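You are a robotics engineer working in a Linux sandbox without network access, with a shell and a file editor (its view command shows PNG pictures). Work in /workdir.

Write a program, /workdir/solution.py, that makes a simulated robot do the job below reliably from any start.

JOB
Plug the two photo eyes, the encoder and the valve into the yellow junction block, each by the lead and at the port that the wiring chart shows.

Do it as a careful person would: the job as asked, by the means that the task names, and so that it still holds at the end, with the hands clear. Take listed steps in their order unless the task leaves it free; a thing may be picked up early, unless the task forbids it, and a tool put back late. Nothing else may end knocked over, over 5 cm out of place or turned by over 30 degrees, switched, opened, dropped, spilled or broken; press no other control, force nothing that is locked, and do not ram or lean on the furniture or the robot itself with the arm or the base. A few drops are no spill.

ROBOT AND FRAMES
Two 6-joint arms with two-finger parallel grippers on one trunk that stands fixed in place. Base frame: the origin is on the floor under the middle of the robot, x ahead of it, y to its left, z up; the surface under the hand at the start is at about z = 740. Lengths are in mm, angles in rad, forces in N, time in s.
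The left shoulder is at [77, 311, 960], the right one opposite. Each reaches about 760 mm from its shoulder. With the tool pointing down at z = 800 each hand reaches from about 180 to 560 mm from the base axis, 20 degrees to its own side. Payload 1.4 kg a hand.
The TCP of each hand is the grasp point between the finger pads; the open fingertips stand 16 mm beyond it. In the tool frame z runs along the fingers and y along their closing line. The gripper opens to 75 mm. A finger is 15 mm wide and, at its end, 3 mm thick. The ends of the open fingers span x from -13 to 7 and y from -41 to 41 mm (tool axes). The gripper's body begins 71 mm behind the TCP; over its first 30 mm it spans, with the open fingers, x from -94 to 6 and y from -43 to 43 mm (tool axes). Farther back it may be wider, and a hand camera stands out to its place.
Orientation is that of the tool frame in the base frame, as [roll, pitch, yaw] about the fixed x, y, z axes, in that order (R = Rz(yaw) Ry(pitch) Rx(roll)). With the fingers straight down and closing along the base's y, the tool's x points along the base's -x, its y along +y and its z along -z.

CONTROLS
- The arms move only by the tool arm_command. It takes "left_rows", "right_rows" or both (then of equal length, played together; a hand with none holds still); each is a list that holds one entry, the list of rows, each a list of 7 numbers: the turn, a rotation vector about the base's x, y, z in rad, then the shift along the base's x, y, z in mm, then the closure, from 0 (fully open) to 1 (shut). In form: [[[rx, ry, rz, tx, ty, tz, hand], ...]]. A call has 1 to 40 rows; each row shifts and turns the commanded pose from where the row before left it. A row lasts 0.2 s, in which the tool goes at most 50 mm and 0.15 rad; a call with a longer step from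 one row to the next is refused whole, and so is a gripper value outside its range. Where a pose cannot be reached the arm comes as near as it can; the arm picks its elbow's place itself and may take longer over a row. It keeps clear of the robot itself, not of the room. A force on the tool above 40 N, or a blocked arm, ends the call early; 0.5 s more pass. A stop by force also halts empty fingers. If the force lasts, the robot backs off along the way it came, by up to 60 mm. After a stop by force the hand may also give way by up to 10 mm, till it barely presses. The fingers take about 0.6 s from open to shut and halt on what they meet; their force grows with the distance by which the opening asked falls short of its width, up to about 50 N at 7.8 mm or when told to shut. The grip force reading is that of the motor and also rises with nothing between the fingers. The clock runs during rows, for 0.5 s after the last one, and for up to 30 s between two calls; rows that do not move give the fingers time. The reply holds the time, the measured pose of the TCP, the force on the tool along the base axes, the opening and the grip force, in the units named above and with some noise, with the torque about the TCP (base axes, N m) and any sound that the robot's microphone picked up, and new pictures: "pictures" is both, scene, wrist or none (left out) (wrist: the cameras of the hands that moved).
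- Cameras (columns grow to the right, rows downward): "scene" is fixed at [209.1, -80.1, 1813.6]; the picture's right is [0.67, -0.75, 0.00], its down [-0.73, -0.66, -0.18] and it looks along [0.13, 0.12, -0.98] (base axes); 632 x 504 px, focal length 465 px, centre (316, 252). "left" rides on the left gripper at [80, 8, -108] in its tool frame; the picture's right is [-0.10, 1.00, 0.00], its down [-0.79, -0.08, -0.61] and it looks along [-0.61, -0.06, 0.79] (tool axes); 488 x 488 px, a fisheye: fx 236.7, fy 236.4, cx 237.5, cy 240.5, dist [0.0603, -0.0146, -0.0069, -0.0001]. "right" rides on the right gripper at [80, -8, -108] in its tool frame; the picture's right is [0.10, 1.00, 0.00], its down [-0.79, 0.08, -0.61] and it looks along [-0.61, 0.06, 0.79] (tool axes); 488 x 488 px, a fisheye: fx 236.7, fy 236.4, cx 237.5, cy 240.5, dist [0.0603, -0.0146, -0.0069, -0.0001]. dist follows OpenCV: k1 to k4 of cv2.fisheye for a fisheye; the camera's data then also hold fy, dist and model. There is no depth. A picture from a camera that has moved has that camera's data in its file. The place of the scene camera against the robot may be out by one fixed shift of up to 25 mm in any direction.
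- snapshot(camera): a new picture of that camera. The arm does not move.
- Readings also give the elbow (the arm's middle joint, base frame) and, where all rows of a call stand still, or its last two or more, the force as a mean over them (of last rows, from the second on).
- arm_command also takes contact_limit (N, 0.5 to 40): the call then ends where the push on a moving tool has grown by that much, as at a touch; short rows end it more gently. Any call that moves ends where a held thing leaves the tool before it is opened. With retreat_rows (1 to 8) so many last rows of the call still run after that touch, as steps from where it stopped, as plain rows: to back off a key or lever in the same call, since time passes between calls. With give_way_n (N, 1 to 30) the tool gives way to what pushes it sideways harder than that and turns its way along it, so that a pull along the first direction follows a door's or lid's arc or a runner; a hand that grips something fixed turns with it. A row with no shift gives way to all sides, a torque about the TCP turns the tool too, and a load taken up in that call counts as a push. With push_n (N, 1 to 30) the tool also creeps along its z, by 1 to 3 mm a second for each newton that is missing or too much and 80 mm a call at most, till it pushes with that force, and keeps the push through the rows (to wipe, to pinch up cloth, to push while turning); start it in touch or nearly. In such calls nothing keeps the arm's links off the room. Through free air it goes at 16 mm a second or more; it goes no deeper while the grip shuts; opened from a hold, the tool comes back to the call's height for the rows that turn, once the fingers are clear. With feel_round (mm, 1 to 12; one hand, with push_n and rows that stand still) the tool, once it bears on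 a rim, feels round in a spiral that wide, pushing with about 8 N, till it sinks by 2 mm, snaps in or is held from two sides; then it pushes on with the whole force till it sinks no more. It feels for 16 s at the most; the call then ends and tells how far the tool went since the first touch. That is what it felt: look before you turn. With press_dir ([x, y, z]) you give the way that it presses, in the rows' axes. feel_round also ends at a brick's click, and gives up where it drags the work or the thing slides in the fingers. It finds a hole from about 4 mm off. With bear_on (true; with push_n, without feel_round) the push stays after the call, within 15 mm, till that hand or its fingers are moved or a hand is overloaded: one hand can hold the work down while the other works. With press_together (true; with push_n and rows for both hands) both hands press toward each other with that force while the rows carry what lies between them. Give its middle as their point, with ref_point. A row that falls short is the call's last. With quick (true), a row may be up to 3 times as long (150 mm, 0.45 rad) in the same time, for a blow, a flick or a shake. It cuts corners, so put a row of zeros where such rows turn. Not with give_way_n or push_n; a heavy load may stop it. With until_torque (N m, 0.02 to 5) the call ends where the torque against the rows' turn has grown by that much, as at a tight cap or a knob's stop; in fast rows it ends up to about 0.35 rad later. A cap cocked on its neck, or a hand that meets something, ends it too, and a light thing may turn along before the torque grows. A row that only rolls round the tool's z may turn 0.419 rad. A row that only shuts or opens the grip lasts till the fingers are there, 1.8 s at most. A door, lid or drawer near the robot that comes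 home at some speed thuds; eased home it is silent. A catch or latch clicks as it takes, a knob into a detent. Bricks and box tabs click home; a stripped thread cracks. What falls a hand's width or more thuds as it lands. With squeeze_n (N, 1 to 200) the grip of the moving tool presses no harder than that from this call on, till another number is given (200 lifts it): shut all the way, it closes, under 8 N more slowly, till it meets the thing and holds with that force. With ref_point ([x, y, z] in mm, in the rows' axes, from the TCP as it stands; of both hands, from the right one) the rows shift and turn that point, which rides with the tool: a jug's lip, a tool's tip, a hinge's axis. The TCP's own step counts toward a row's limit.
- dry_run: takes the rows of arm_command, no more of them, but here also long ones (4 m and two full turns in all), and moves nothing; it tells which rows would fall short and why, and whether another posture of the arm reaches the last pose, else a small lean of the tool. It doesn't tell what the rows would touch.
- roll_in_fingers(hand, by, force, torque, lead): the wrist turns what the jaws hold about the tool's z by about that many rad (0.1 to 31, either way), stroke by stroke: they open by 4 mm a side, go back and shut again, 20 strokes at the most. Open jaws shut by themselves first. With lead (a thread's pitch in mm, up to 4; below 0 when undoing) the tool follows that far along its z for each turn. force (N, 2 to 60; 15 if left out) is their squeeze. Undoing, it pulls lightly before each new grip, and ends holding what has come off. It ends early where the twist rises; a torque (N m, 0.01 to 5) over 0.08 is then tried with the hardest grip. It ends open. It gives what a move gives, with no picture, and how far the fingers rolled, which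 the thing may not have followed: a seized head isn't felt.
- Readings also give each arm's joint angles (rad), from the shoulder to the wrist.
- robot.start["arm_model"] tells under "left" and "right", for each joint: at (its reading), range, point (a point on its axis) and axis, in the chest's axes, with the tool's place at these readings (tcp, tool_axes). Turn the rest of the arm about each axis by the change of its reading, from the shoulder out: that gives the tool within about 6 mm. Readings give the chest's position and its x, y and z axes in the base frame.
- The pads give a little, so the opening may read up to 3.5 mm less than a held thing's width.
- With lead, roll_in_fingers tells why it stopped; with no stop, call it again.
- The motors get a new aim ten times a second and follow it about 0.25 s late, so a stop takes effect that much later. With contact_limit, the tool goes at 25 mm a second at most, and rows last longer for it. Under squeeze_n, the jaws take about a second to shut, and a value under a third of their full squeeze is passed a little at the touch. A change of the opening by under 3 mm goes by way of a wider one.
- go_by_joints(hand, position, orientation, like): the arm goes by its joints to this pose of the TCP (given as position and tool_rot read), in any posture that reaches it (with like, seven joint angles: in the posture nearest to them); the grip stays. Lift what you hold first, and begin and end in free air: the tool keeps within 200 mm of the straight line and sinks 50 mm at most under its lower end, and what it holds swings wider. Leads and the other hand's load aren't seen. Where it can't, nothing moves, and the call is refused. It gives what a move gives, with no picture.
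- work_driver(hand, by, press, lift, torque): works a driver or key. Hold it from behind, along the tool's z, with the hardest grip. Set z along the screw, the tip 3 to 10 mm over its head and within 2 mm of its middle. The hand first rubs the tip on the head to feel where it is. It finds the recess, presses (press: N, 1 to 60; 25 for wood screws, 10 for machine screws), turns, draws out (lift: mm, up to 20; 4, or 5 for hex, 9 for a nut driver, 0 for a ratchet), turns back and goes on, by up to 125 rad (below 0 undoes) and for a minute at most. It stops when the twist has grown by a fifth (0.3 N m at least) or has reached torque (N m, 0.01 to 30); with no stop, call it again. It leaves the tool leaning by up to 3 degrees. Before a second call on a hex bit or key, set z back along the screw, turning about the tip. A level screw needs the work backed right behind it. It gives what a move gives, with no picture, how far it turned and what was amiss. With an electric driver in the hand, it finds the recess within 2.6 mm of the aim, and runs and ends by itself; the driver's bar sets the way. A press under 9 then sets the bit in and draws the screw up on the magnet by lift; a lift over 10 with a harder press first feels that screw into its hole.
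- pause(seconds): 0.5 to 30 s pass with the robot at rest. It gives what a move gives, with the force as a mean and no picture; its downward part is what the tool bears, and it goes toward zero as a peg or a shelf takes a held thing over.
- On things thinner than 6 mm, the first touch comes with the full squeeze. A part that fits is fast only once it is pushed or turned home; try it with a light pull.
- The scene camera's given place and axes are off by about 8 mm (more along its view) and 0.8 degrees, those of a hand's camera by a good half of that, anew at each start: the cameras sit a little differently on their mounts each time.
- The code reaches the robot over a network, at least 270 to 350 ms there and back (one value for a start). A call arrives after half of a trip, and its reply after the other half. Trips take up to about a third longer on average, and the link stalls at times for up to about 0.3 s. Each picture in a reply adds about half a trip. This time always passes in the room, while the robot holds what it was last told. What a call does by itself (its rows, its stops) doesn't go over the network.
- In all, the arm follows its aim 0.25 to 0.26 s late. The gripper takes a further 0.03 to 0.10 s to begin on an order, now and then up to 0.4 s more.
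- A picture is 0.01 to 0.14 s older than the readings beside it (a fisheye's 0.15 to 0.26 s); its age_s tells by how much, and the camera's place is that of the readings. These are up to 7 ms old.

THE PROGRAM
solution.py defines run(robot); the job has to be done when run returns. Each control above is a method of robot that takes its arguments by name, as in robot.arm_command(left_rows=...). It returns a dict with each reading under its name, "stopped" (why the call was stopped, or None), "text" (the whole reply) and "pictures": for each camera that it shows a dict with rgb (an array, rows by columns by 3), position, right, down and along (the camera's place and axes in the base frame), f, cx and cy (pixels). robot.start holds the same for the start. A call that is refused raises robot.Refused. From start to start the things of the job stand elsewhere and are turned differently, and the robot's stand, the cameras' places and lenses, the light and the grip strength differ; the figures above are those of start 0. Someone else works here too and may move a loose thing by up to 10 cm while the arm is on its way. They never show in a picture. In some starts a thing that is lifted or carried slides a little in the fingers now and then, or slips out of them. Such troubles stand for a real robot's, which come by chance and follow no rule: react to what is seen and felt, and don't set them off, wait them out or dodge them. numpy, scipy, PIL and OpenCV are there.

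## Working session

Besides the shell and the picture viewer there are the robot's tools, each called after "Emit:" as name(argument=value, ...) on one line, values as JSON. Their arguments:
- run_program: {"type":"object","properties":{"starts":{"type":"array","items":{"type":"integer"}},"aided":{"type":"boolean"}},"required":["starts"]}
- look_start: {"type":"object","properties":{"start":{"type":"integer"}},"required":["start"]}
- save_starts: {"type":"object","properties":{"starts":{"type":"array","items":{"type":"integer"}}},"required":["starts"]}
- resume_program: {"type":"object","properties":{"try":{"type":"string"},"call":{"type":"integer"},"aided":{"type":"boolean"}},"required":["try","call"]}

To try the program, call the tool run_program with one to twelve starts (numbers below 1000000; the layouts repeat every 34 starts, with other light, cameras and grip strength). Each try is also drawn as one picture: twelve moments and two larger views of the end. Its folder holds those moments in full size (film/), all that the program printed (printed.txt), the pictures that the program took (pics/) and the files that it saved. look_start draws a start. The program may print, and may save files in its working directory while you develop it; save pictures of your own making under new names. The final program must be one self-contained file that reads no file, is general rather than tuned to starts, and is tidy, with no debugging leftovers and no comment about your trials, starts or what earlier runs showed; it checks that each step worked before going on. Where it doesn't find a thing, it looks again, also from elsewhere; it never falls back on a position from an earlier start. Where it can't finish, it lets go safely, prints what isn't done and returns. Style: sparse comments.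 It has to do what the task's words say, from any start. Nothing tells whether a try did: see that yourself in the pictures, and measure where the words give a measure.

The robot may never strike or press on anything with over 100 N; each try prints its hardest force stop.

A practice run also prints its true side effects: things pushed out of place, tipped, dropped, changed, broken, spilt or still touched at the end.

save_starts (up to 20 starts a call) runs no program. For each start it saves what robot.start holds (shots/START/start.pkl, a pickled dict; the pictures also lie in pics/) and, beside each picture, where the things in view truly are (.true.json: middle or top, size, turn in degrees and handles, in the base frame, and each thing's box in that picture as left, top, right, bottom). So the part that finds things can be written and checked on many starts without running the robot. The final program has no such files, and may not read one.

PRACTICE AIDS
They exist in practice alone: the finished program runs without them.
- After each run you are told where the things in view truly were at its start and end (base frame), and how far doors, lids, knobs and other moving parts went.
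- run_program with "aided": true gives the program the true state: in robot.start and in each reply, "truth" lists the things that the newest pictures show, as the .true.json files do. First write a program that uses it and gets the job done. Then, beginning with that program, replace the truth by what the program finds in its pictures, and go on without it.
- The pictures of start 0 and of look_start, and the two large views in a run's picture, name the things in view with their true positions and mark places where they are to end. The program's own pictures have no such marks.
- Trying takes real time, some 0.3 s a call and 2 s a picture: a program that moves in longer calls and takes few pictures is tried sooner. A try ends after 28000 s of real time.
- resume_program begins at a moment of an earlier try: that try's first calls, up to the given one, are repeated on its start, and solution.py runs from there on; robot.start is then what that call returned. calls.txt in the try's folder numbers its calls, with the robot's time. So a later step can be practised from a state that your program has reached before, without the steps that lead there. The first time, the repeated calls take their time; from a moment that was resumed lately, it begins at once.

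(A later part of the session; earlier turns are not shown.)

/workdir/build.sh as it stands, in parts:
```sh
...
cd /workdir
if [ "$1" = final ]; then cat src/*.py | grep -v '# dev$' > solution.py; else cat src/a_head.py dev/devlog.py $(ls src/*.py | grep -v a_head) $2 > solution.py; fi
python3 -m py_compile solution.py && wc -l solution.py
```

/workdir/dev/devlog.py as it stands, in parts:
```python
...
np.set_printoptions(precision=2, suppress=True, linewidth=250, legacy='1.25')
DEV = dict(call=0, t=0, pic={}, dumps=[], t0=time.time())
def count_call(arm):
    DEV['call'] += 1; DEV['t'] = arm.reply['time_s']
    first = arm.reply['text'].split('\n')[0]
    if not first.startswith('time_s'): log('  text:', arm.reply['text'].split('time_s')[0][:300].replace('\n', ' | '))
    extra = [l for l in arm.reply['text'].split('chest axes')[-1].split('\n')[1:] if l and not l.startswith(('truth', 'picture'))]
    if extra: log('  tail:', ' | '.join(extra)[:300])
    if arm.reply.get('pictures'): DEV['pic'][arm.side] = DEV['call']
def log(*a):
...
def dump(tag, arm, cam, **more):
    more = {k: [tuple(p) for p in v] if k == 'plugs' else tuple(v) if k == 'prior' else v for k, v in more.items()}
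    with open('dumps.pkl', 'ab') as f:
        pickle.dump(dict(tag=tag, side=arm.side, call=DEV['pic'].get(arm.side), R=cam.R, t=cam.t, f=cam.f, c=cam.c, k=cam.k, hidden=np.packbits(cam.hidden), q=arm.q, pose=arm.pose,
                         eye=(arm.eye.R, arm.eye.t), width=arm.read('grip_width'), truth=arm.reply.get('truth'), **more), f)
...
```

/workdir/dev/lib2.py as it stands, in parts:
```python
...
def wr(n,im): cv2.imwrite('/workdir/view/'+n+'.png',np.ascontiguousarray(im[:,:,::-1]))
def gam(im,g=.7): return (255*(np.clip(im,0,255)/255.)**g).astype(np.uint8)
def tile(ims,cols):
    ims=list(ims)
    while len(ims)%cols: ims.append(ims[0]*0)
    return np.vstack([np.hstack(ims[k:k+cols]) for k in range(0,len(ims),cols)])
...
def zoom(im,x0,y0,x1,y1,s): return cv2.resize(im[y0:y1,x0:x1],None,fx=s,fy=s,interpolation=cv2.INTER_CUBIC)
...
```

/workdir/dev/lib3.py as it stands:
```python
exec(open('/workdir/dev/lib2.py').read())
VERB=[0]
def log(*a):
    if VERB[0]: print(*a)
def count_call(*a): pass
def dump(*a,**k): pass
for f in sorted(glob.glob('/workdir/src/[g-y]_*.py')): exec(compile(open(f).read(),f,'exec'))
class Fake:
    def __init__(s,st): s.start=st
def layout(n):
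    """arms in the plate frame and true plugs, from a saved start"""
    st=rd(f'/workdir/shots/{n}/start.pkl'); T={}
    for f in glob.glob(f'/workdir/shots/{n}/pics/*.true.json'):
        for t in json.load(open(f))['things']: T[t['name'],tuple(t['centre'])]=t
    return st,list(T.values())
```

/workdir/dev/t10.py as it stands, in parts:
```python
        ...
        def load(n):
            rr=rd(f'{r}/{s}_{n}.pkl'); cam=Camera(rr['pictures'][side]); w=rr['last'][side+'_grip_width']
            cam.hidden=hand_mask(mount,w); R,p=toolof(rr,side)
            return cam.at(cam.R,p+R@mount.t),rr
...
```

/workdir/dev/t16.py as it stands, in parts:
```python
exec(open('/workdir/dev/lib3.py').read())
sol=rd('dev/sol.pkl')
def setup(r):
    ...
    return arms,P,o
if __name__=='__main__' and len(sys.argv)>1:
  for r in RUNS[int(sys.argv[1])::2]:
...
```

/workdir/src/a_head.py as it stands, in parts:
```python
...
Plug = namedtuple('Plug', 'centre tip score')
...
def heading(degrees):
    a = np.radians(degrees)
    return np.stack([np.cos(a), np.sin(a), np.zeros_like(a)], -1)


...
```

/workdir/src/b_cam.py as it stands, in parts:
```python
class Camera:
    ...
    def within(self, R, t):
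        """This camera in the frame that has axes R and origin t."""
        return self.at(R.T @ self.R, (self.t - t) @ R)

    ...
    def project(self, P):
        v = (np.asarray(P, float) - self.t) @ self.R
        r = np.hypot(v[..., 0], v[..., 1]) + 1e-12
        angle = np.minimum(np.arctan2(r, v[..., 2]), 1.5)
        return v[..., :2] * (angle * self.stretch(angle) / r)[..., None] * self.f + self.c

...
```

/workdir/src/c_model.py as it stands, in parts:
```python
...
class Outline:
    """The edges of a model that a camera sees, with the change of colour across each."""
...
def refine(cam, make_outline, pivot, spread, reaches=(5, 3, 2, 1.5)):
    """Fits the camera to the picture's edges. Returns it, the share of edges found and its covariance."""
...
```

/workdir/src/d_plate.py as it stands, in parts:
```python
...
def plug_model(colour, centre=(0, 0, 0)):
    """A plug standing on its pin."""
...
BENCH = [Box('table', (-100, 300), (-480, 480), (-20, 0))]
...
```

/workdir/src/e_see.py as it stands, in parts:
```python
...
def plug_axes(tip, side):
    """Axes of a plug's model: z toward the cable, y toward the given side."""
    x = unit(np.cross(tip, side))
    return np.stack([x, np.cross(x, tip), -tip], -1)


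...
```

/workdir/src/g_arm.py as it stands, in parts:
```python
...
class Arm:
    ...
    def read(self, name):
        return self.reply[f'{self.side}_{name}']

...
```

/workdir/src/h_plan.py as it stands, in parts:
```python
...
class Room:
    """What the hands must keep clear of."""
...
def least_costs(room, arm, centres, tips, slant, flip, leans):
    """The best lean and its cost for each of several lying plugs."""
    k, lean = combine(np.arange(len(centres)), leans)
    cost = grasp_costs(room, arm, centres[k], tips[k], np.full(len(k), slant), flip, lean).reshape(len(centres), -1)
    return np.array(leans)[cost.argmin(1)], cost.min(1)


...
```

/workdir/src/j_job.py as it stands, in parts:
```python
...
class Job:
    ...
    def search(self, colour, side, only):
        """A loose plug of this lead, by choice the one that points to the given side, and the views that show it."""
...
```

View /workdir/runs/014_start0/film.png

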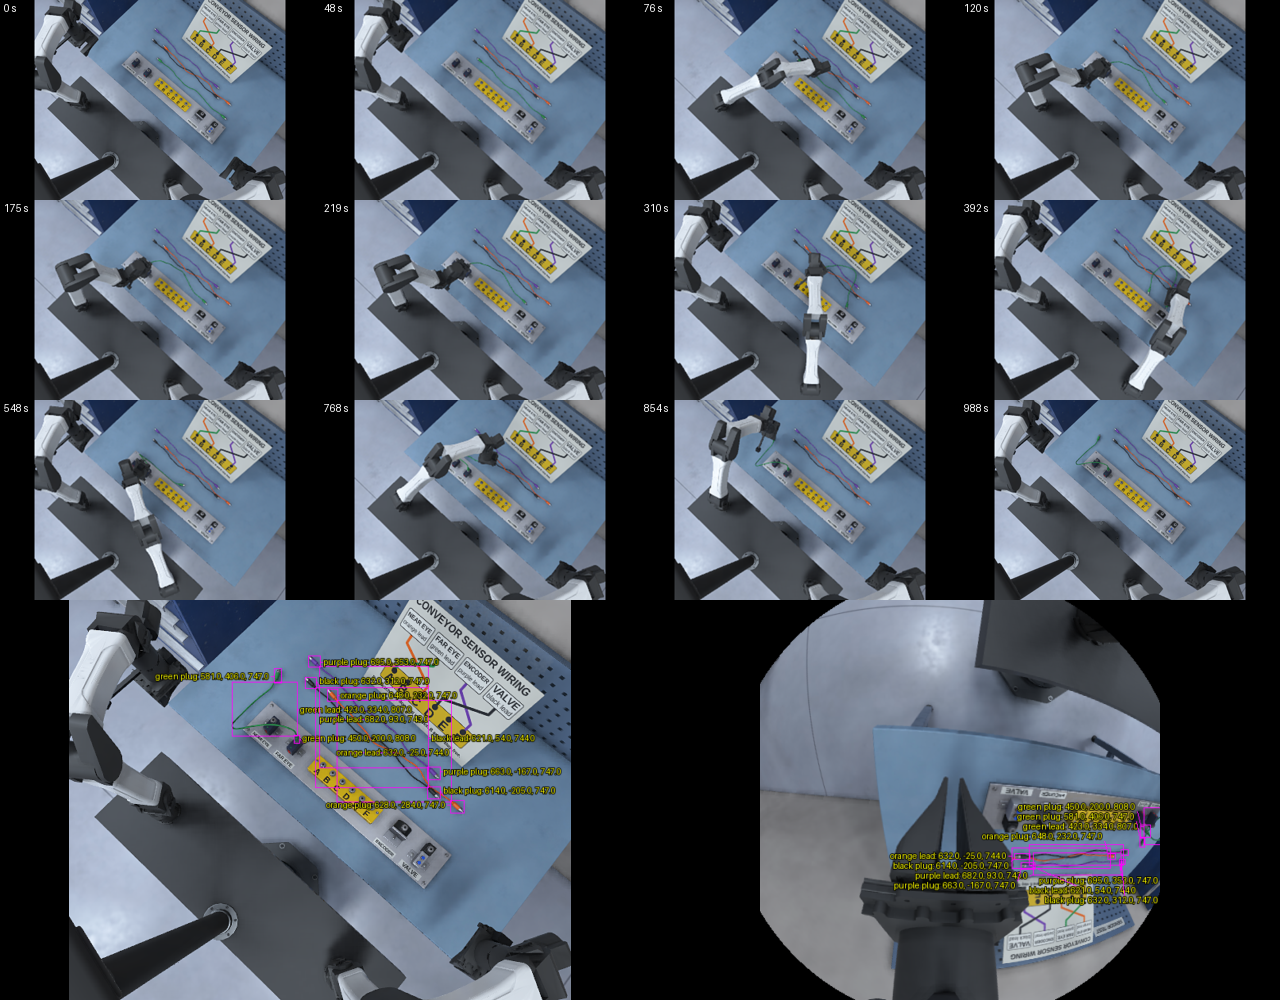

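```bash
cd /workdir; grep -E "search|plan|hover|###|down|shut| push|tail" runs/014_start0/log.txt | tail -n +17 | sed -e 's/array//g' -e 's/stopped in row.*tool got/STOP/' -e 's/  */ /g' | grep -v "tail: STOP" | cut -c1-170 | head -90
```

```text
106 229 push [-1.66 -0.33 22.54] [ 0.02 0.01 -1. ] [ 3.14 1.25 -7.55] [4.5, -0.5, 4.5] T [450. 200. 815.] 1
108 234 ### green far eye the green plug does not go into far eye
114 247 search green left (([ 79.09, -187.84, 7.12]), ([-0.53, -0.85, -0. ]), 0.71) (([179.65, 225.58, 7.4 ]), ([-0.95, 0.3 , 0. ]), 0.67) (([221.76, 213.98, 7.1 ]), ([-0
114 247 plan left [115. 1. 0. 4.] (([110. , 65.58, 7. ]), ([-0.46, 0.89, 0. ]), 0)
116 256 hover (([180.98, 222.77, 7.93]), ([-0.94, 0.35, 0. ]), 0.85) (([225.01, 208.74, 6.49]), ([-0.75, 0.66, 0. ]), 0.5) (([262.47, 130.69, 6.49]), ([-1. , 0.07, 0. ]),
124 269 down [-1.35 -0.07 -3.35] 3.22 STOP [4.4, -1.1, 0.6]
126 272 shut [ 0.72 0.71 -2.45] 2.50 [ 0.08 -0.02 0.59] 11.80
137 292 search green left (([98.4 , 75.86, 7.2 ]), ([-0.98, 0.22, 0. ]), 0.77) (([ 89.77, -197.73, 7.26]), ([-0.85, -0.52, 0. ]), 0.73) (([171.12, 63.08, 6.96]), ([ 0.99,
137 292 plan right [115. 1. -10. 14.] (([ 92. , -84.14, 7. ]), ([-0.53, 0.85, 0. ]), 0)
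140 306 hover (([104.54, 78.12, 7.35]), ([-0.98, 0.21, 0. ]), 0.87) (([176.4 , 66.69, 7.05]), ([ 0.99, -0.13, -0. ]), 0.43) (([213.75, 49.44, 6.63]), ([-0.52, 0.85, -0. ]
148 319 down [ 2.32 0.83 -10.68] 10.84 STOP [-4.5, -2.9, 4.8]
150 322 shut [ 9.02 -6.58 -7.5 ] 8.26 [ 1.13 1.41 -0.78] 12.10
162 347 search green left (([ 90.62, -60.41, 7.31]), ([-0.96, -0.27, 0. ]), 0.74) (([ 89.94, -198.49, 7.11]), ([-0.9 , -0.44, -0. ]), 0.72) T [ 90. -36. 10.] 79 [ 96. -17
165 355 search green right (([ 89.59, -197.05, 7.95]), ([-0.9 , -0.43, 0. ]), 0.77) (([ 89.57, -57.81, 10.46]), ([-0.94, -0.35, -0. ]), 0.73) (([194.97, -6.22, 8.61]), ([
168 364 search green left (([ 89.59, -197.05, 7.95]), ([-0.9 , -0.43, 0. ]), 0.77) (([ 89.56, -58.01, 10.41]), ([-0.95, -0.32, -0. ]), 0.68) T [ 90. -36. 10.] 79 [ 96. -1
168 364 plan right [100. 1. 0. 2.5] (([ 92. , -277.05, 7. ]), ([-0.33, -0.94, 0. ]), 0)
171 375 hover (([ 91.43, -196.93, 7.15]), ([-0.9 , -0.44, 0. ]), 0.91) (([ 167.11, -155.85, 6.75]), ([ 0.82, 0.57, -0. ]), 0.4)
179 389 down [-1.41 0.03 0.21] -0.51 STOP [-0.8, -0.8, 2.3]
181 392 shut [-0.97 0.16 1.06] -1.25 [-0.04 0.01 -0.19] 11.90
193 414 search green left (([ 86.65, -53.77, 7.42]), ([-0.88, -0.47, 0. ]), 0.74) (([ 90.05, -285.93, 7.08]), ([-0.56, -0.83, -0. ]), 0.66) (([194.7 , -10.73, 6.85]), ([-
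196 424 search green right (([ 90.16, -283.35, 8.15]), ([-0.58, -0.81, 0. ]), 0.74) (([ 86.26, -50.88, 9.51]), ([-0.85, -0.53, 0. ]), 0.63) T [ 86. -29. 11.] 76 [ 104. -2
199 433 search green left (([ 90.16, -283.35, 8.15]), ([-0.58, -0.81, 0. ]), 0.74) (([ 84.9 , -51.53, 10.26]), ([-0.85, -0.52, -0. ]), 0.61) T [ 86. -29. 11.] 76 [ 104. -
199 433 plan right [57. 1. 30. 52.51] None
202 444 hover (([ 90.87, -284.71, 7.46]), ([-0.56, -0.83, -0. ]), 0.91) (([ 137.32, -209.71, 7.06]), ([ 0.12, -0.99, -0. ]), 0.38)
210 456 down [ 3.24 -0.63 -5.26] 6.17 STOP [4.0, 3.4, 1.1]
212 459 shut [ 2.12 1.49 -3.53] 4.11 [-0.26 0.03 0.18] 11.80
230 499 push [-1.13 0.49 23.61] [ 0.01 0.02 -1. ] [ 0.69 -1.31 -8.13] [-2.2, 1.5, 9.6] T [453. 201. 816.] 0
241 523 push [ 4.1 0.6 23.74] [-0. 0.01 -1. ] [-0.4 0.96 -7.03] [-1.7, 1.0, 10.6] T [458. 201. 816.] 2
254 552 push [-3.09 0.23 19.82] [ 0.01 -0.01 -1. ] [ -1.2 0.41 -13.37] [0.8, 0.8, 8.2] T [451. 200. 812.] 2
256 558 tail: heard: snap
257 560 push [-3.49 -0.04 14.98] [ 0.01 -0. -1. ] [ -2.06 -1.44 -22.11] [-0.9, 0.1, 15.2] heard: snap T [451. 200. 807.] 2
259 567 push [-3.34 -0.03 15.28] [-0.01 0. -1. ] [ -0.15 0.39 -12.05] [-0.1, -1.8, -6.0] heard: snap T [451. 200. 808.] 2
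262 575 ### green far eye in
264 579 search green right (([88.36, 0.4 , 7.32]), ([ 0.5 , -0.87, 0. ]), 0.79) T [87. 20. 8.] 90 [ -0. 218. 69.] 3
264 579 plan left [115. -1. 0. 4.] (([92. , 80.4, 7. ]), ([-0.01, -1. , 0. ]), 0)
267 594 hover (([ 93.42, -11.73, 7.16]), ([ 0.3 , -0.95, 0. ]), 0.6) (([68.76, 40.32, 7.13]), ([-0.45, 0.89, 0. ]), 0.4)
275 609 down [ 6.37 -2.43 -8.75] 9.27 STOP [3.1, -0.7, -0.7]
277 612 shut [ 7.62 -0.51 -6.76] 7.40 [ 0.08 0.55 -0.55] 11.90
289 634 search green right (([93.66, 91.26, 7.26]), ([ 0.19, -0.98, 0. ]), 0.74) T [ 88. 109. 9.] 90 [ 0. 218. 70.] 2
289 634 plan left [100. -1. 0. 3.91] (([110. , 171.26, 7. ]), ([ 0.19, -0.98, 0. ]), 0)
292 649 hover (([95.28, 83.24, 8.33]), ([ 0.19, -0.98, -0. ]), 0.68) (([ 88.75, 131.02, 6.83]), ([-0.34, -0.94, 0. ]), 0.39)
300 663 down [ 9.18 -12.33 -11.11] 12.84 STOP [-5.3, 2.7, 1.6]
302 665 shut [ 9.59 -9.01 -9.33] 11.18 [ 0.52 1.44 -4.51] 0.00
304 668 ### green A the fingers missed the green plug
309 678 search green right (([77.19, 83.02, 7.17]), ([ 0.2 , -0.98, -0. ]), 0.78) T [ 72. 100. 9.] 90 [ -0. 219. 70.] 2
309 678 plan left [100. -1. 0. 29.44] (([110. , 163.02, 7. ]), ([ 0.2 , -0.98, 0. ]), 0)
312 694 hover (([77.75, 75.87, 8.06]), ([ 0.17, -0.99, 0. ]), 0.65) (([ 71.68, 121.04, 6.76]), ([-0.32, -0.95, 0. ]), 0.39)
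320 708 down [ 0.57 3.04 -1.31] 1.40 STOP [-0.1, 0.1, 0.7]
322 711 shut [ 1.23 0.13 -0.82] 1.07 [-0.04 0.28 -0.5 ] 11.90
334 733 search green right (([104.64, 176.94, 6.99]), ([ 0.36, -0.93, -0. ]), 0.69) T [ 95. 193. 9.] 93 [ -0. 219. 70.] 2
334 733 plan left [100. -1. 0. 2.5] (([110. , 256.94, 7. ]), ([ 0.36, -0.93, 0. ]), 0)
337 747 hover (([105.9 , 168.91, 8.27]), ([ 0.27, -0.96, 0. ]), 0.68)
345 761 down [-0.12 0.95 -0.56] 0.53 STOP [2.4, -1.3, -0.1]
347 764 shut [0.05 0.64 0.22] -0.20 [ 0.03 -0.02 0.13] 12.00
359 785 search green right (([107.34, 267.85, 7.3 ]), ([ 0.58, -0.81, 0. ]), 0.66) T [ 94. 285. 10.] 94 [ -0. 219. 70.] 2
359 785 plan left [100. -1. 0. 2.5] (([110. , 387.85, 7. ]), ([ 0.58, -0.81, 0. ]), 0)
362 798 hover (([110.08, 260.81, 8.18]), ([ 0.46, -0.89, 0. ]), 0.69)
370 812 down [ 1.8 -0.27 -0.23] 0.62 STOP [2.8, 0.4, 2.8]
372 815 shut [ 1.93 -0.49 0.32] 0.10 [0.02 0.07 0.51] 11.90
384 837 search green right (([121.95, 426.38, 6.91]), ([ 0.88, 0.47, -0. ]), 0.57) (([ 56.63, 391.51, 7.17]), ([-0.86, -0.51, 0. ]), 0.38) T [ 95. 447. 9.] 91 [ -1. 218. 
384 837 plan left [115. -1. 0. 4.] (([135. , 346.38, 7. ]), ([0.29, 0.96, 0. ]), 0)
387 850 hover (([123.42, 427.47, 6.99]), ([ 0.96, 0.29, -0. ]), 0.6)
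395 862 down [-0.49 -0.68 -1.75] 1.70 STOP [1.7, -0.5, 1.9]
397 865 shut [ 0.52 0.38 -1.29] 1.33 [-0.45 0.37 -0.11] 11.70
409 888 search green right (([157.6 , 334.76, 7.47]), ([0.84, 0.55, 0. ]), 0.51) T [136. 361. 9.] 90 [ -1. 218. 70.] 2
409 888 plan left [115. -1. 0. 4.] (([135. , 254.76, 7. ]), ([0.45, 0.89, 0. ]), 0)
412 902 hover (([158.67, 341. , 7. ]), ([0.84, 0.55, 0. ]), 0.6) (([117.74, 305.78, 7.13]), ([1. , 0.05, 0. ]), 0.43) (([ 70.89, 304.69, 6.69]), ([-1. , -0.02, -0. ]), 0.
420 914 down [-0.58 -0.15 -1.87] 1.81 STOP [-0.3, 0.3, 0.6]
422 917 shut [ 1.05 1.48 -1.72] 1.80 [0.09 0.2 0.75] 11.70
434 940 search green right (([170.01, 207.74, 7.35]), ([ 0.99, -0.17, 0. ]), 0.68) T [157. 233. 9.] 90 [ -1. 218. 70.] 1
434 940 plan left [115. -1. -10. 14.] (([135. , 367.74, 7. ]), ([ 0.58, -0.82, 0. ]), 0)
437 953 hover (([176.6 , 204.95, 6.94]), ([ 1., -0., -0.]), 0.6) (([122.57, 218.78, 6.61]), ([ 0.67, -0.74, 0. ]), 0.41) (([ 70.18, 276.96, 6.67]), ([-0.7 , 0.72, 0. ]), 
445 966 down [-3.26 -0.99 -2.04] 1.75 STOP [0.9, 0.0, 2.5]
447 969 shut [-1.32 -0.06 -1.13] 1.01 [-0.44 -0.56 -0.44] 11.90
```

```bash
cd /workdir; cat > dev/v.py <<'E'
"""v.py RUN cols scale [x0,y0,x1,y1] call[:tag] ... -> view/a.png"""
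exec(open('/workdir/dev/lib3.py').read())
def dumps(run):
    out=[]
    with open(run+'/dumps.pkl','rb') as f:
        while True:
            try: out.append(pickle.load(f))
            except EOFError: return out
def camof(run,d):
    rgb=cv2.imread(f"{run}/pics/{d['call']:03d}_{d['side']}.png")[:,:,::-1].copy()
    cam=Camera(dict(rgb=rgb,position=d['t'],right=d['R'][:,0],down=d['R'][:,1],along=d['R'][:,2],f=d['f'][0],fy=d['f'][1],cx=d['c'][0],cy=d['c'][1],dist=d['k']))
    cam.hidden=np.unpackbits(d['hidden'])[:488*488].reshape(488,488)
    return cam
def findrun(s): return sorted(glob.glob(f'/workdir/runs/{s}' if '_' in s else f'/workdir/runs/*_start{s}'))[-1]
def draw(run,d,box,sc,plain=False):
    cam=camof(run,d); x0,y0,x1,y1=box; im=gam(zoom(cam.rgb,x0,y0,x1,y1,sc)) if sc>=1 else gam(cv2.resize(cam.rgb[y0:y1,x0:x1],None,fx=sc,fy=sc,interpolation=cv2.INTER_AREA))
    def pts(P,col):
        for u,v in (cam.project(P)+.5-[x0,y0])*sc: cv2.circle(im,(int(u),int(v)),0 if sc<3 else 1,col,-1)
    if not plain:
        if d['tag']=='reg':
            room=Room(); room.seated=d['seated']; pts(Outline(cam,room.solids,BENCH,cam.hidden).P,(255,0,255))
        for k,p in enumerate(d.get('plugs',[])):
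            p=Plug(*p); A=plug_axes(p.tip,Y+.01*X); o=Outline(cam.within(A,p.centre),plug_model(d['colour'])); pts(p.centre+o.P@A.T,(255,0,0) if k==0 else (255,255,0))
    cv2.putText(im,f"{d['call']} {d['tag']}",(2,12),0,.45,(255,255,255),1)
    return im
if __name__=='__main__' and sys.argv[0].endswith('v.py'):
    run=findrun(sys.argv[1]); D=dumps(run); cols=int(sys.argv[2]); sc=float(sys.argv[3]); A=sys.argv[4:]; box=(0,0,488,488)
    if ',' in A[0]: box=tuple(map(int,A.pop(0).split(',')))
    ims=[]
    for a in A:
        if '/' in a: r,a=a.split('/'); run=findrun(r); D=dumps(run)
        c,_,tag=a.partition(':'); plain=tag=='-'; tag='' if plain else tag
        d=min([d for d in D if not tag or d['tag']==tag][::-1],key=lambda d:abs(d['call']-int(c)))
        ims.append(draw(run,d,box,sc,plain))
    wr('a',tile(ims,cols))
E
OMP_NUM_THREADS=1 python3 dev/v.py 0 3 1 0,0,488,330 114 137 264 267 292 298 303 384 434
```

```text
[ WARN:0@0.956] global loadsave.cpp:275 findDecoder imread_('/workdir/runs/014_start0/pics/114_left.png'): can't open/read file: check file path/integrity
Traceback (most recent call last):
  File "/workdir/dev/v.py", line 34, in <module>
    ims.append(draw(run,d,box,sc,plain))
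               ~~~~^^^^^^^^^^^^^^^^^^^^
  File "/workdir/dev/v.py", line 16, in draw
    cam=camof(run,d); x0,y0,x1,y1=box; im=gam(zoom(cam.rgb,x0,y0,x1,y1,sc)) if sc>=1 else gam(cv2.resize(cam.rgb[y0:y1,x0:x1],None,fx=sc,fy=sc,interpolation=cv2.INTER_AREA))
  File "/workdir/dev/v.py", line 10, in camof
    rgb=cv2.imread(f"{run}/pics/{d['call']:03d}_{d['side']}.png")[:,:,::-1].copy()
        ~~~~~~~~~~~~~~~~~~~~~~~~~~~~~~~~~~~~~~~~~~~~~~~~~~~~~~~~~^^^^^^^^^^
TypeError: 'NoneType' object is not subscriptable
```

View /workdir/view/a.png

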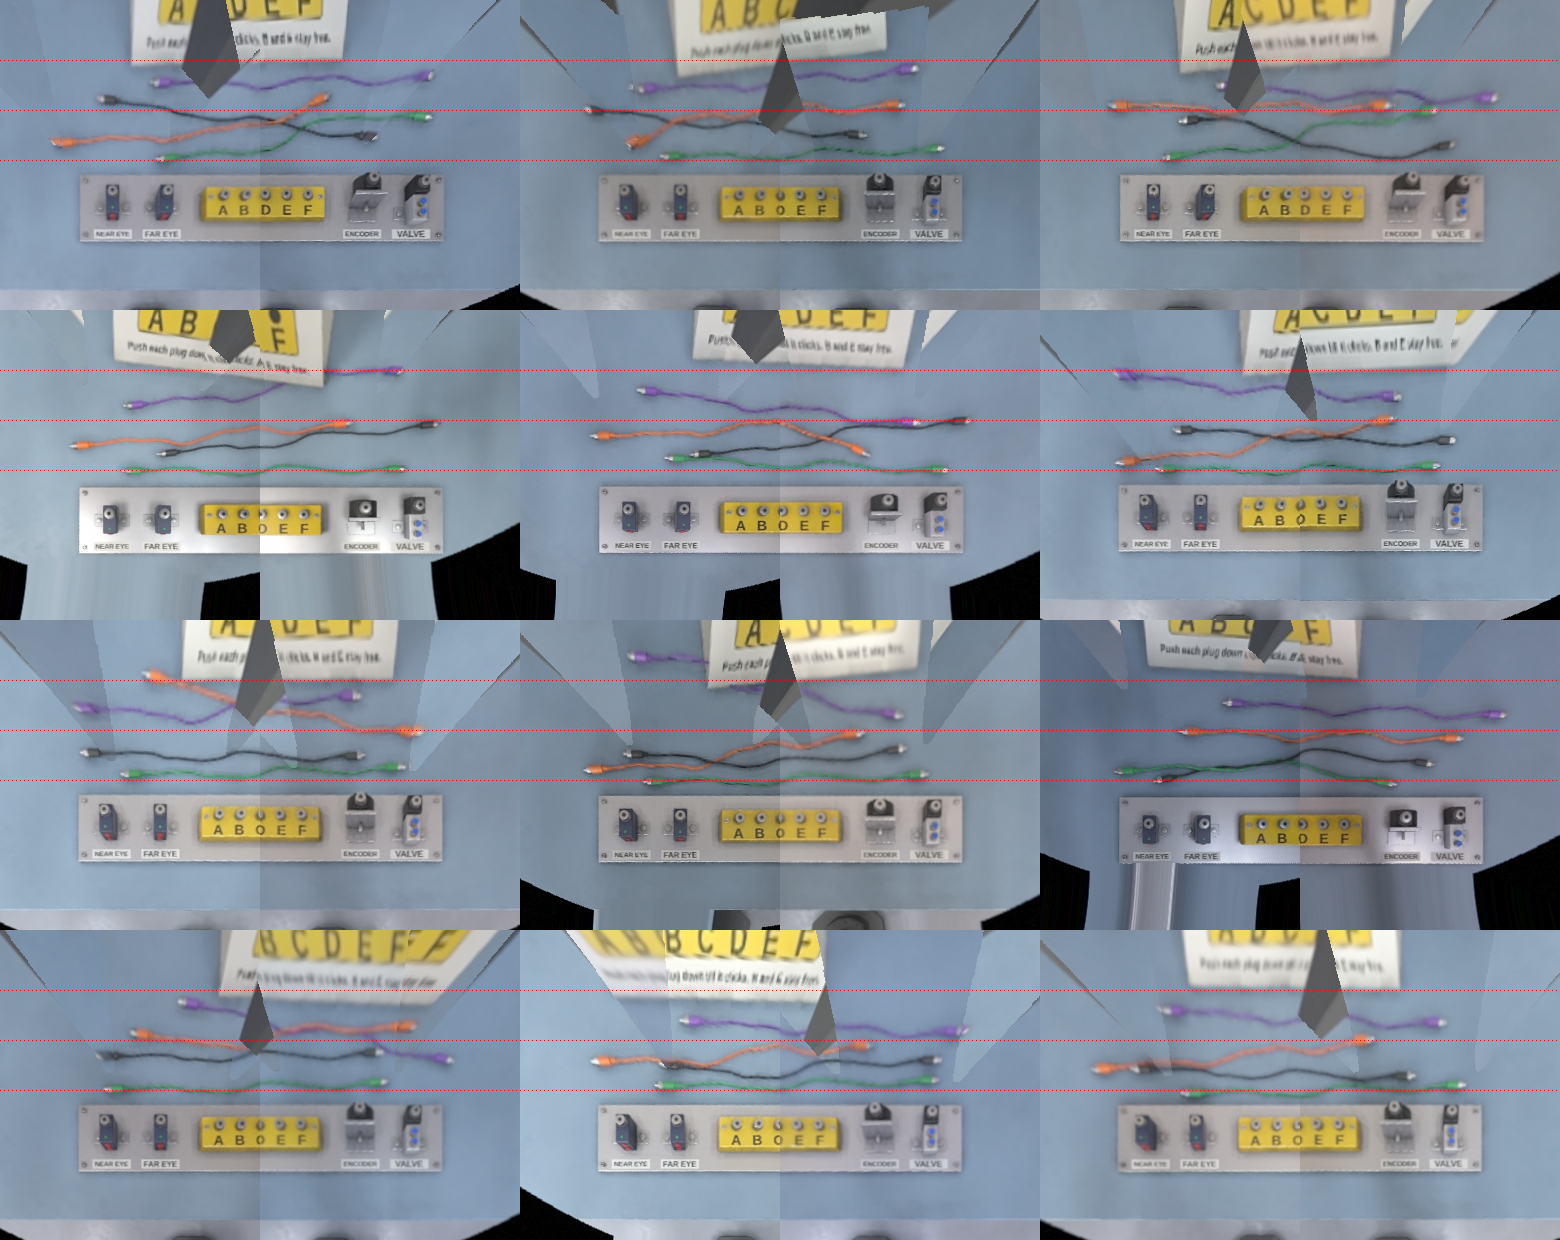

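```bash
cd /workdir; ls runs/014_start0/pics/*.png | xargs -n1 basename | tr '\n' ' ' | cut -c1-900; ls runs/014_start0/film
```

```text
000_left.png 000_right.png 000_scene.png 002_left.png 005_left.png 008_left.png 012_right.png 015_right.png 018_right.png 022_left.png 025_left.png 027_left.png 030_left.png 032_left.png 038_left.png 042_left.png 045_left.png 047_left.png 050_left.png 053_left.png 058_left.png 062_left.png 064_left.png 067_left.png 072_left.png 076_left.png 078_left.png 080_left.png 083_left.png 088_left.png 091_left.png 094_left.png 097_left.png 099_left.png 102_left.png 104_left.png 109_left.png 115_left.png 117_left.png 121_left.png 123_left.png 125_left.png 128_left.png 132_left.png 142_left.png 144_left.png 146_left.png 149_left.png 151_left.png 156_left.png 160_left.png 168_left.png 171_right.png 174_right.png 176_right.png 178_right.png 183_right.png 187_right.png 196_left.png 199_right.png 202_left.png 206_right.png 208_right.png 210_right.png 212_right.png 218_right.png 221_right.png 230_left.pn
00_0s.png
01_48s.png
02_76s.png
03_120s.png
04_175s.png
05_219s.png
06_310s.png
07_392s.png
08_548s.png
09_768s.png
10_854s.png
11_988s.png
```

```bash
cd /workdir; python3 - <<'E'
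p='dev/v.py'; s=open(p).read()
s=s.replace('''            except EOFError: return out
''','''            except EOFError: break
    calls=sorted({d['call'] for d in out})
    for d in out: d.setdefault('npic',calls.index(d['call']))
    return out
''').replace('''cv2.imread(f"{run}/pics/{d['call']:03d}_{d['side']}.png")''','''cv2.imread(sorted([f for f in glob.glob(run+'/pics/*.png') if '/000_' not in f],key=lambda f:int(f.split('/')[-1].split('_')[0]))[d['npic']])''')
open(p,'w').write(s)
p='dev/devlog.py'; s=open(p).read()
s=s.replace("DEV['pic'][arm.side] = DEV['call']","DEV['pic'][arm.side] = DEV['call'], DEV['n']; DEV['n'] += 1").replace("dict(call=0,","dict(call=0, n=0,").replace("call=DEV['pic'].get(arm.side),","call=DEV['pic'][arm.side][0], npic=DEV['pic'][arm.side][1],")
open(p,'w').write(s)
E
OMP_NUM_THREADS=1 python3 dev/v.py 0 3 1 0,0,488,330 114 137 264 267 292 298 303 384 434
```

```text
(no output)
```

View /workdir/view/a.png

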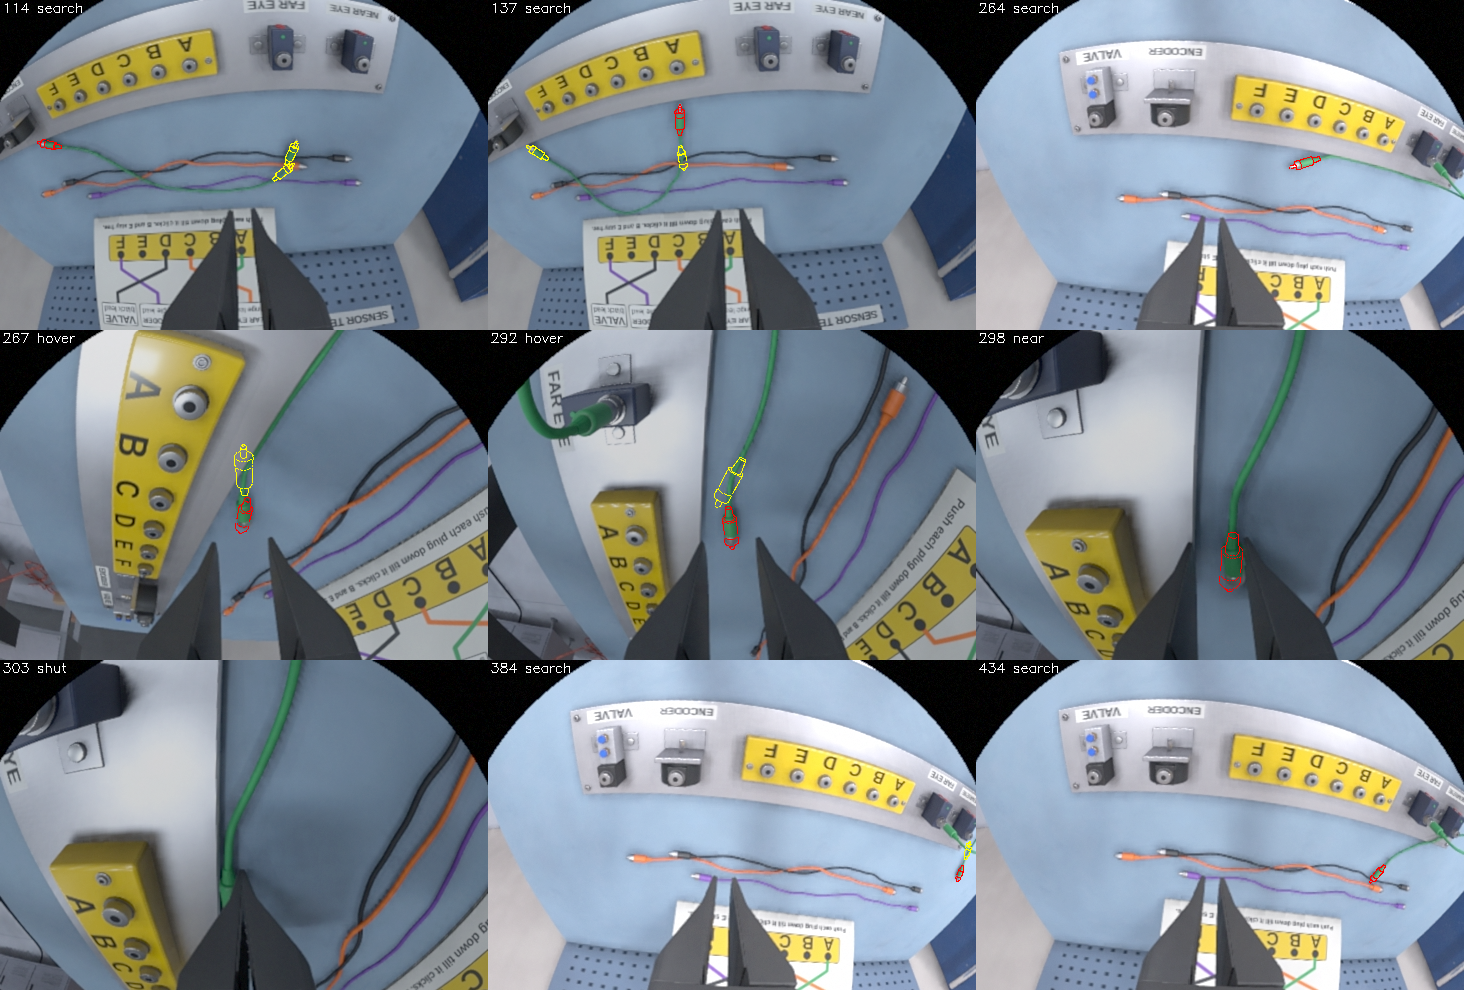

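```bash
cd /workdir; grep -l feel_round dev/*.py; grep -h -A3 "^29[4-9] \|^300" runs/014_start0/log.txt | cut -c1-150 | head -8; cat > dev/t17.py <<'E'
exec(open('/workdir/dev/v.py').read())
run=findrun('0'); D=[d for d in dumps(run) if d['tag']=='held' and (d['call']<75 or 212<d['call']<260)]
ims=[]
for d in D[::2]:
    cam=camof(run,d); g=Plug(*d['prior']); axes=plug_axes(g.tip,Y); solids=plug_model('green'); line='%d '%d['call']
    for sp in ([4,1.5,4,.04,.005,.001],[4,1.5,4,.04,.1,.001]):
        sp=np.array(sp); seen=cam.within(axes,g.centre); seen=search(seen,Outline(seen,solids),np.zeros(3),np.array([1,1.5,4,.04,.005,.001]))
        seen,share,cov=refine(seen,lambda c:Outline(c,solids),np.zeros(3),sp,(2,1.5,1.5)); A=cam.R@seen.R.T; c=cam.t-A@seen.t
        n=np.cross(g.tip,Y); line+=' n=%.1f tilt=%.1f sh=%.2f sd=%.2f|'%(c@n,np.degrees(-A[:,2]@n),share,cov[0,0]**.5)
    print(line,'prior %.1f'%(g.centre@n))
    if d['call'] in (32,40,220,222,224,226,34,36): d['plugs']=[(c,-A[:,2],1)]; ims+=[draw(run,d,(205,150,285,270),4),draw(run,d,(205,150,285,270),4,True)]
wr('a',tile(ims[:8],4))
E
OMP_NUM_THREADS=1 python3 dev/t17.py
cat > dev/t18.py <<'E'
exec(open('/workdir/dev/t16.py').read())
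arms,P,o=setup(RUNS[9]); room=Room(); print(o); a=arms[0]
for hd in (60,75,90,105,120,135):
    print('heading',hd)
    for x in (130,95,0,-100):
        ys=np.arange(-100,601,50.); c=np.c_[ys*0+x,ys,ys*0+7]; t=np.tile(heading(np.array(hd*1.)),(len(ys),1)); line=''
        for a in arms:
            l,cost=least_costs(room,a,c,t,57,1,(-30,-20,-10,0,10,20,30)); line+=' '.join('%3d'%v if v<99 else '  .' for v in cost)+' | '
        print('%4d'%x,line)
E
OMP_NUM_THREADS=1 python3 dev/t18.py
```

```text
294 654  near [96.19 78.92  8.33] [ 0.2  -0.98 -0.  ] 0.66 [ 14.68  -1.51 -40.14]
296 657  near [92.96 78.87  8.33] [ 0.14 -0.99 -0.  ] 0.63 [10.19 -6.2  -8.57]
298 659  near [91.71 79.67  8.33] [ 0.07 -1.    0.  ] 0.63 [ 9.05 -7.07 -7.92]
300 663   tail: stopped in row 3 (left hand): the force on the tool changed by as much as was asked; the commanded pose now lies on the row's line, as
300 663  down [  9.18 -12.33 -11.11] 12.84 stopped in row 3 (left hand): the force on the tool changed by as much as was asked; the commanded pose now
302 665  shut [ 9.59 -9.01 -9.33] 11.18 [ 0.52  1.44 -4.51] 0.00
304 668 ### green A the fingers missed the green plug
309 678   reg 0.74 [-1.32  0.74  1.01] [ 0.03 -0.22  0.03]
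32  n=11.6 tilt=0.0 sh=0.63 sd=1.04| n=12.4 tilt=4.0 sh=0.70 sd=0.96| prior 10.1
36  n=12.0 tilt=-0.0 sh=0.63 sd=1.05| n=12.4 tilt=0.6 sh=0.63 sd=1.35| prior 10.2
40  n=11.7 tilt=-0.0 sh=0.63 sd=1.09| n=9.7 tilt=-3.3 sh=0.64 sd=1.26| prior 10.2
47  n=12.1 tilt=-0.1 sh=0.67 sd=1.04| n=11.3 tilt=-1.6 sh=0.68 sd=1.05| prior 10.2
51  n=12.7 tilt=-0.0 sh=0.67 sd=1.02| n=12.9 tilt=1.4 sh=0.68 sd=1.04| prior 10.2
58  n=13.0 tilt=-0.1 sh=0.66 sd=1.02| n=13.1 tilt=-0.8 sh=0.65 sd=1.02| prior 10.2
62  n=13.2 tilt=-0.1 sh=0.63 sd=1.10| n=12.8 tilt=-1.2 sh=0.62 sd=1.47| prior 10.2
68  n=13.5 tilt=-0.1 sh=0.66 sd=1.06| n=13.2 tilt=-1.4 sh=0.66 sd=1.13| prior 10.2
73  n=13.2 tilt=-0.1 sh=0.61 sd=1.03| n=11.5 tilt=-3.2 sh=0.63 sd=1.19| prior 10.2
218  n=14.9 tilt=-0.0 sh=0.62 sd=1.68| n=14.5 tilt=3.2 sh=0.60 sd=1.65| prior 12.0
222  n=17.1 tilt=-0.0 sh=0.62 sd=1.31| n=17.9 tilt=1.5 sh=0.61 sd=1.40| prior 12.0
226  n=17.0 tilt=-0.0 sh=0.63 sd=1.33| n=14.1 tilt=4.0 sh=0.56 sd=1.52| prior 12.0
233  n=15.3 tilt=-0.0 sh=0.58 sd=1.53| n=14.5 tilt=3.7 sh=0.59 sd=1.66| prior 12.0
237  n=13.9 tilt=-0.0 sh=0.61 sd=1.34| n=15.5 tilt=2.9 sh=0.62 sd=1.31| prior 12.0
244  n=12.4 tilt=-0.0 sh=0.60 sd=1.58| n=13.5 tilt=3.3 sh=0.63 sd=1.49| prior 12.0
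248  n=13.6 tilt=-0.0 sh=0.62 sd=1.47| n=16.1 tilt=3.1 sh=0.63 sd=1.29| prior 12.0
254  n=13.9 tilt=-0.0 sh=0.58 sd=1.28| n=14.1 tilt=0.3 sh=0.58 sd=1.59| prior 12.0
259  n=15.5 tilt=-0.1 sh=0.62 sd=1.55| n=15.1 tilt=-1.8 sh=0.60 sd=1.78| prior 12.0
[491.4   15.09 740.  ]
heading 60
 130   .   .   .   .  66  27   0   0   0   .   .   .   .   .   . |   .   .   .   .   .   .   .   .   .   .   .   .   .   .   . | 
  95   .   .   .   .   .  86  74  41  96  32   .   .   .   .   . |   .   .   .   .   .   .   .   .   .   .   .   .   .   .   . | 
   0   .  93  68  66  66  66  64  53  58  57   .   .   .   .   . |   .   .   .   .   .   .   .   .   .   .   .   .   .   .   . | 
-100  52  10   0   0   0   0   0   0   0   0  58   .   .   .   . |   .   .   .   .   .   .   .   .   .   .   .   .   .   .   . | 
heading 75
 130   .   .   .   .   .  62  20  10  10   0   0   1  57   .   . |   .   .   .   .   .   .   .   .   .   .   .   .   .   .   . | 
  95   .   .   .   .   .   .  64  17  43  10  17   1   .   .   . |   .   .   .   .   .   .   .   .   .   .   .   .   .   .   . | 
   0   .   .  93  68  66  66  64  62  86  58  96  10   .   .   . |   .   .   .   .   .   .   .   .   .   .   .   .   .   .   . | 
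-100   .  55  20   0   0   0   0   0   0   0   0   3   .   .   . |   .   .   .   .   .   .   .   .   .   .   .   .   .   .   . | 
heading 90
 130   .   .   .   .   .   .  53  52  20  20  10  10  10  10  14 |  20  20  23   .   .   .   .   .   .   .   .   .   .   .   . | 
  95   .   .   .   .   .   .  38  31  10  10   0   0   0   0   2 |  39  21  15   .   .   .   .   .   .   .   .   .   .   .   . | 
   0   .   .   .   .   .  89  82  74  73  57  93  34   0   0  16 |  96  89   .   .   .   .   .   .   .   .   .   .   .   .   . | 
-100   .   .   .  20   0   0   0   0   0   0   0   0   0   4   . |   0  16   .   .   .   .   .   .   .   .   .   .   .   .   . | 
heading 105
 130   .   .   .   .   .   .   .   .   .  52  52  52  24  52  52 |  52  52  53   .   .   .   .   .   .   .   .   .   .   .   . | 
  95   .   .   .   .   .   .   .  53  52  20  20  13  12  20  20 |  20  20  20  52  52   .   .   .   .   .   .   .   .   .   . | 
   0   .   .   .   .   .   .  92  75  85  48  90  10   0   0   0 |  96  82  74  83   .   .   .   .   .   .   .   .   .   .   . | 
-100   .   .   .   .  20  10  10   7  10   7  10   0   0   0   0 |   7   7  10  13   .   .   .   .   .   .   .   .   .   .   . | 
heading 120
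 130   .   .   .   .   .   .   .   .   .   .   .   .   .   .   . |   .   .   .   .   .   .   .   .   .   .   .   .   .   .   . | 
  95   .   .   .   .   .   .   .   .   .   .  55  52  52  52  52 |   .   .   .   .   .   .   .   .   .   .   .   .   .   .   . | 
   0   .   .   .   .   .   .   .  88   .  60  86   0   0   0   5 |   .  72  78   .   .   .   .   .   .   .   .   .   .   .   . | 
-100   .   .   .   .   .  50  50  20  62  20  62   0   0   0   0 |  11  20  50  50  50  50  50  24  67   .   .   .   .   .   . | 
heading 135
 130   .   .   .   .   .   .   .   .   .   .   .   .   .   .   . |   .   .   .   .   .   .   .   .   .   .   .   .   .   .   . | 
  95   .   .   .   .   .   .   .   .   .   .   .   .   .   .   . |   .   .   .   .   .   .   .   .   .   .   .   .   .   .   . | 
   0   .   .   .   .   .   .   .   .   .  89   .  13  11  20  20 |   .  72   .   .   .   .   .   .   .   .   .   .   .   .   . | 
-100   .   .   .   .   .   .   .  62  86  64  72   0   0   0   0 |  72  60  82  82  88   .   .  70   .   .   .   .   .   .   . | 
```

View /workdir/view/a.png

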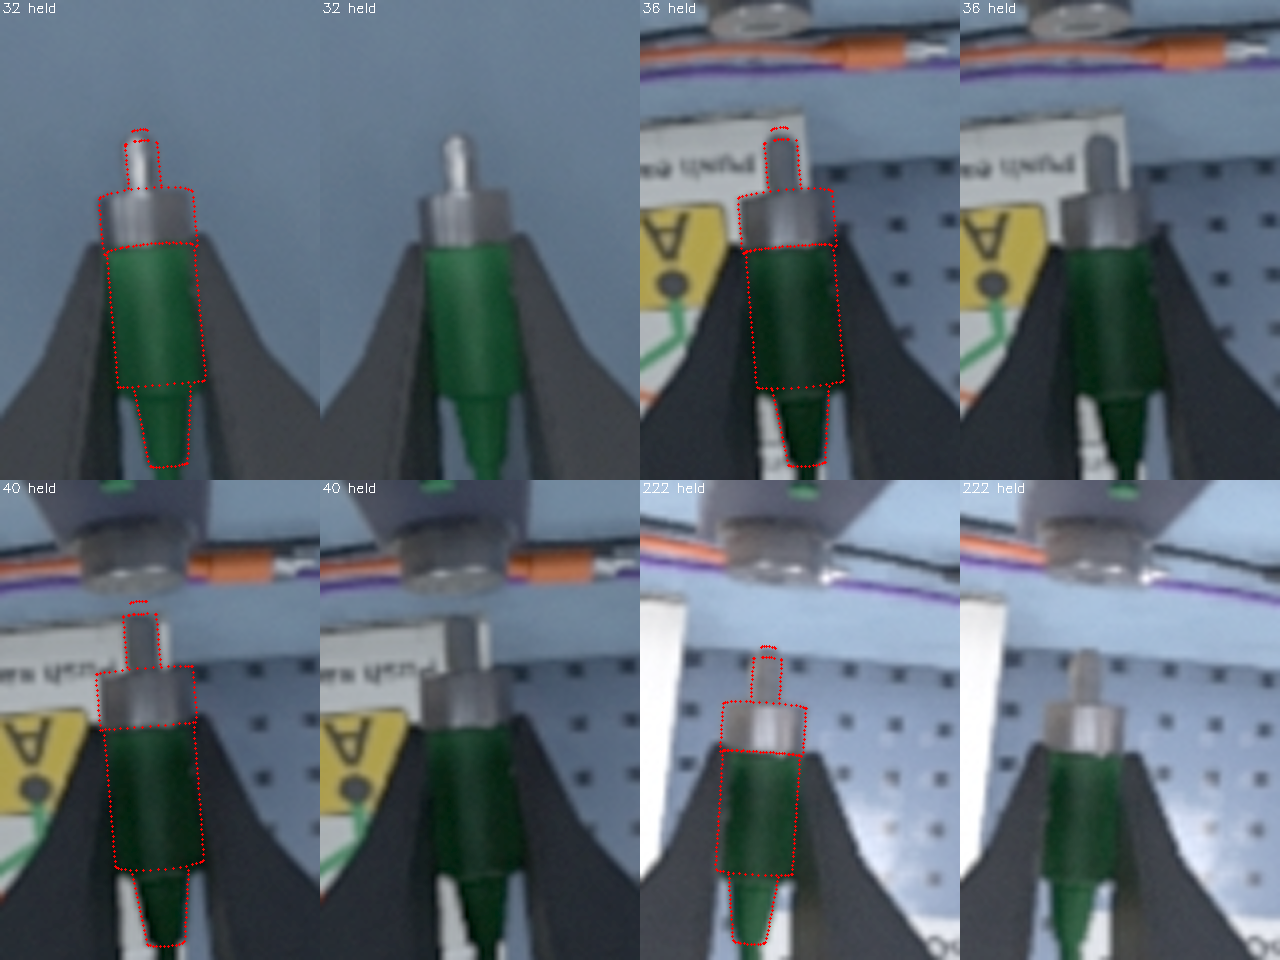

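```bash
cd /workdir; cat > solution.py <<'E'
import numpy as np
def run(robot):
    def cmd(rows,**k): return robot.arm_command(left_rows=[[[0,0,0,*map(float,r),1] for r in rows]],**k)
    def truth():
        r=cmd([[0,0,0]],pictures='wrist'); t=[t for t in r['truth'] if t['name']=='green plug' and t['centre'][1]>100][0]
        return np.array(t['centre']),t['tilt'],r['left_mean force']
    def extra(r): return r['stopped'],[l for l in r['text'].split('\n') if not l.startswith(('left_','right_','chest','time','left joints','right joints'))]
    for off in ((2,0),(-3,0),(4,1),(0,0)):
        for k in range(3):
            c=truth()[0]; cmd([(np.array([450.5+off[0],200+off[1],819.5])-c)/3]*3)
        print('start',off,truth())
        r=cmd([[0,0,0]]*10,push_n=18,feel_round=6,press_dir=[0,0,-1]); print('  ',r['time_s'],extra(r),truth())
        r=cmd([[0,0,3]]*12); print('   up',extra(r),truth())
E
```

```text
(no output)
```

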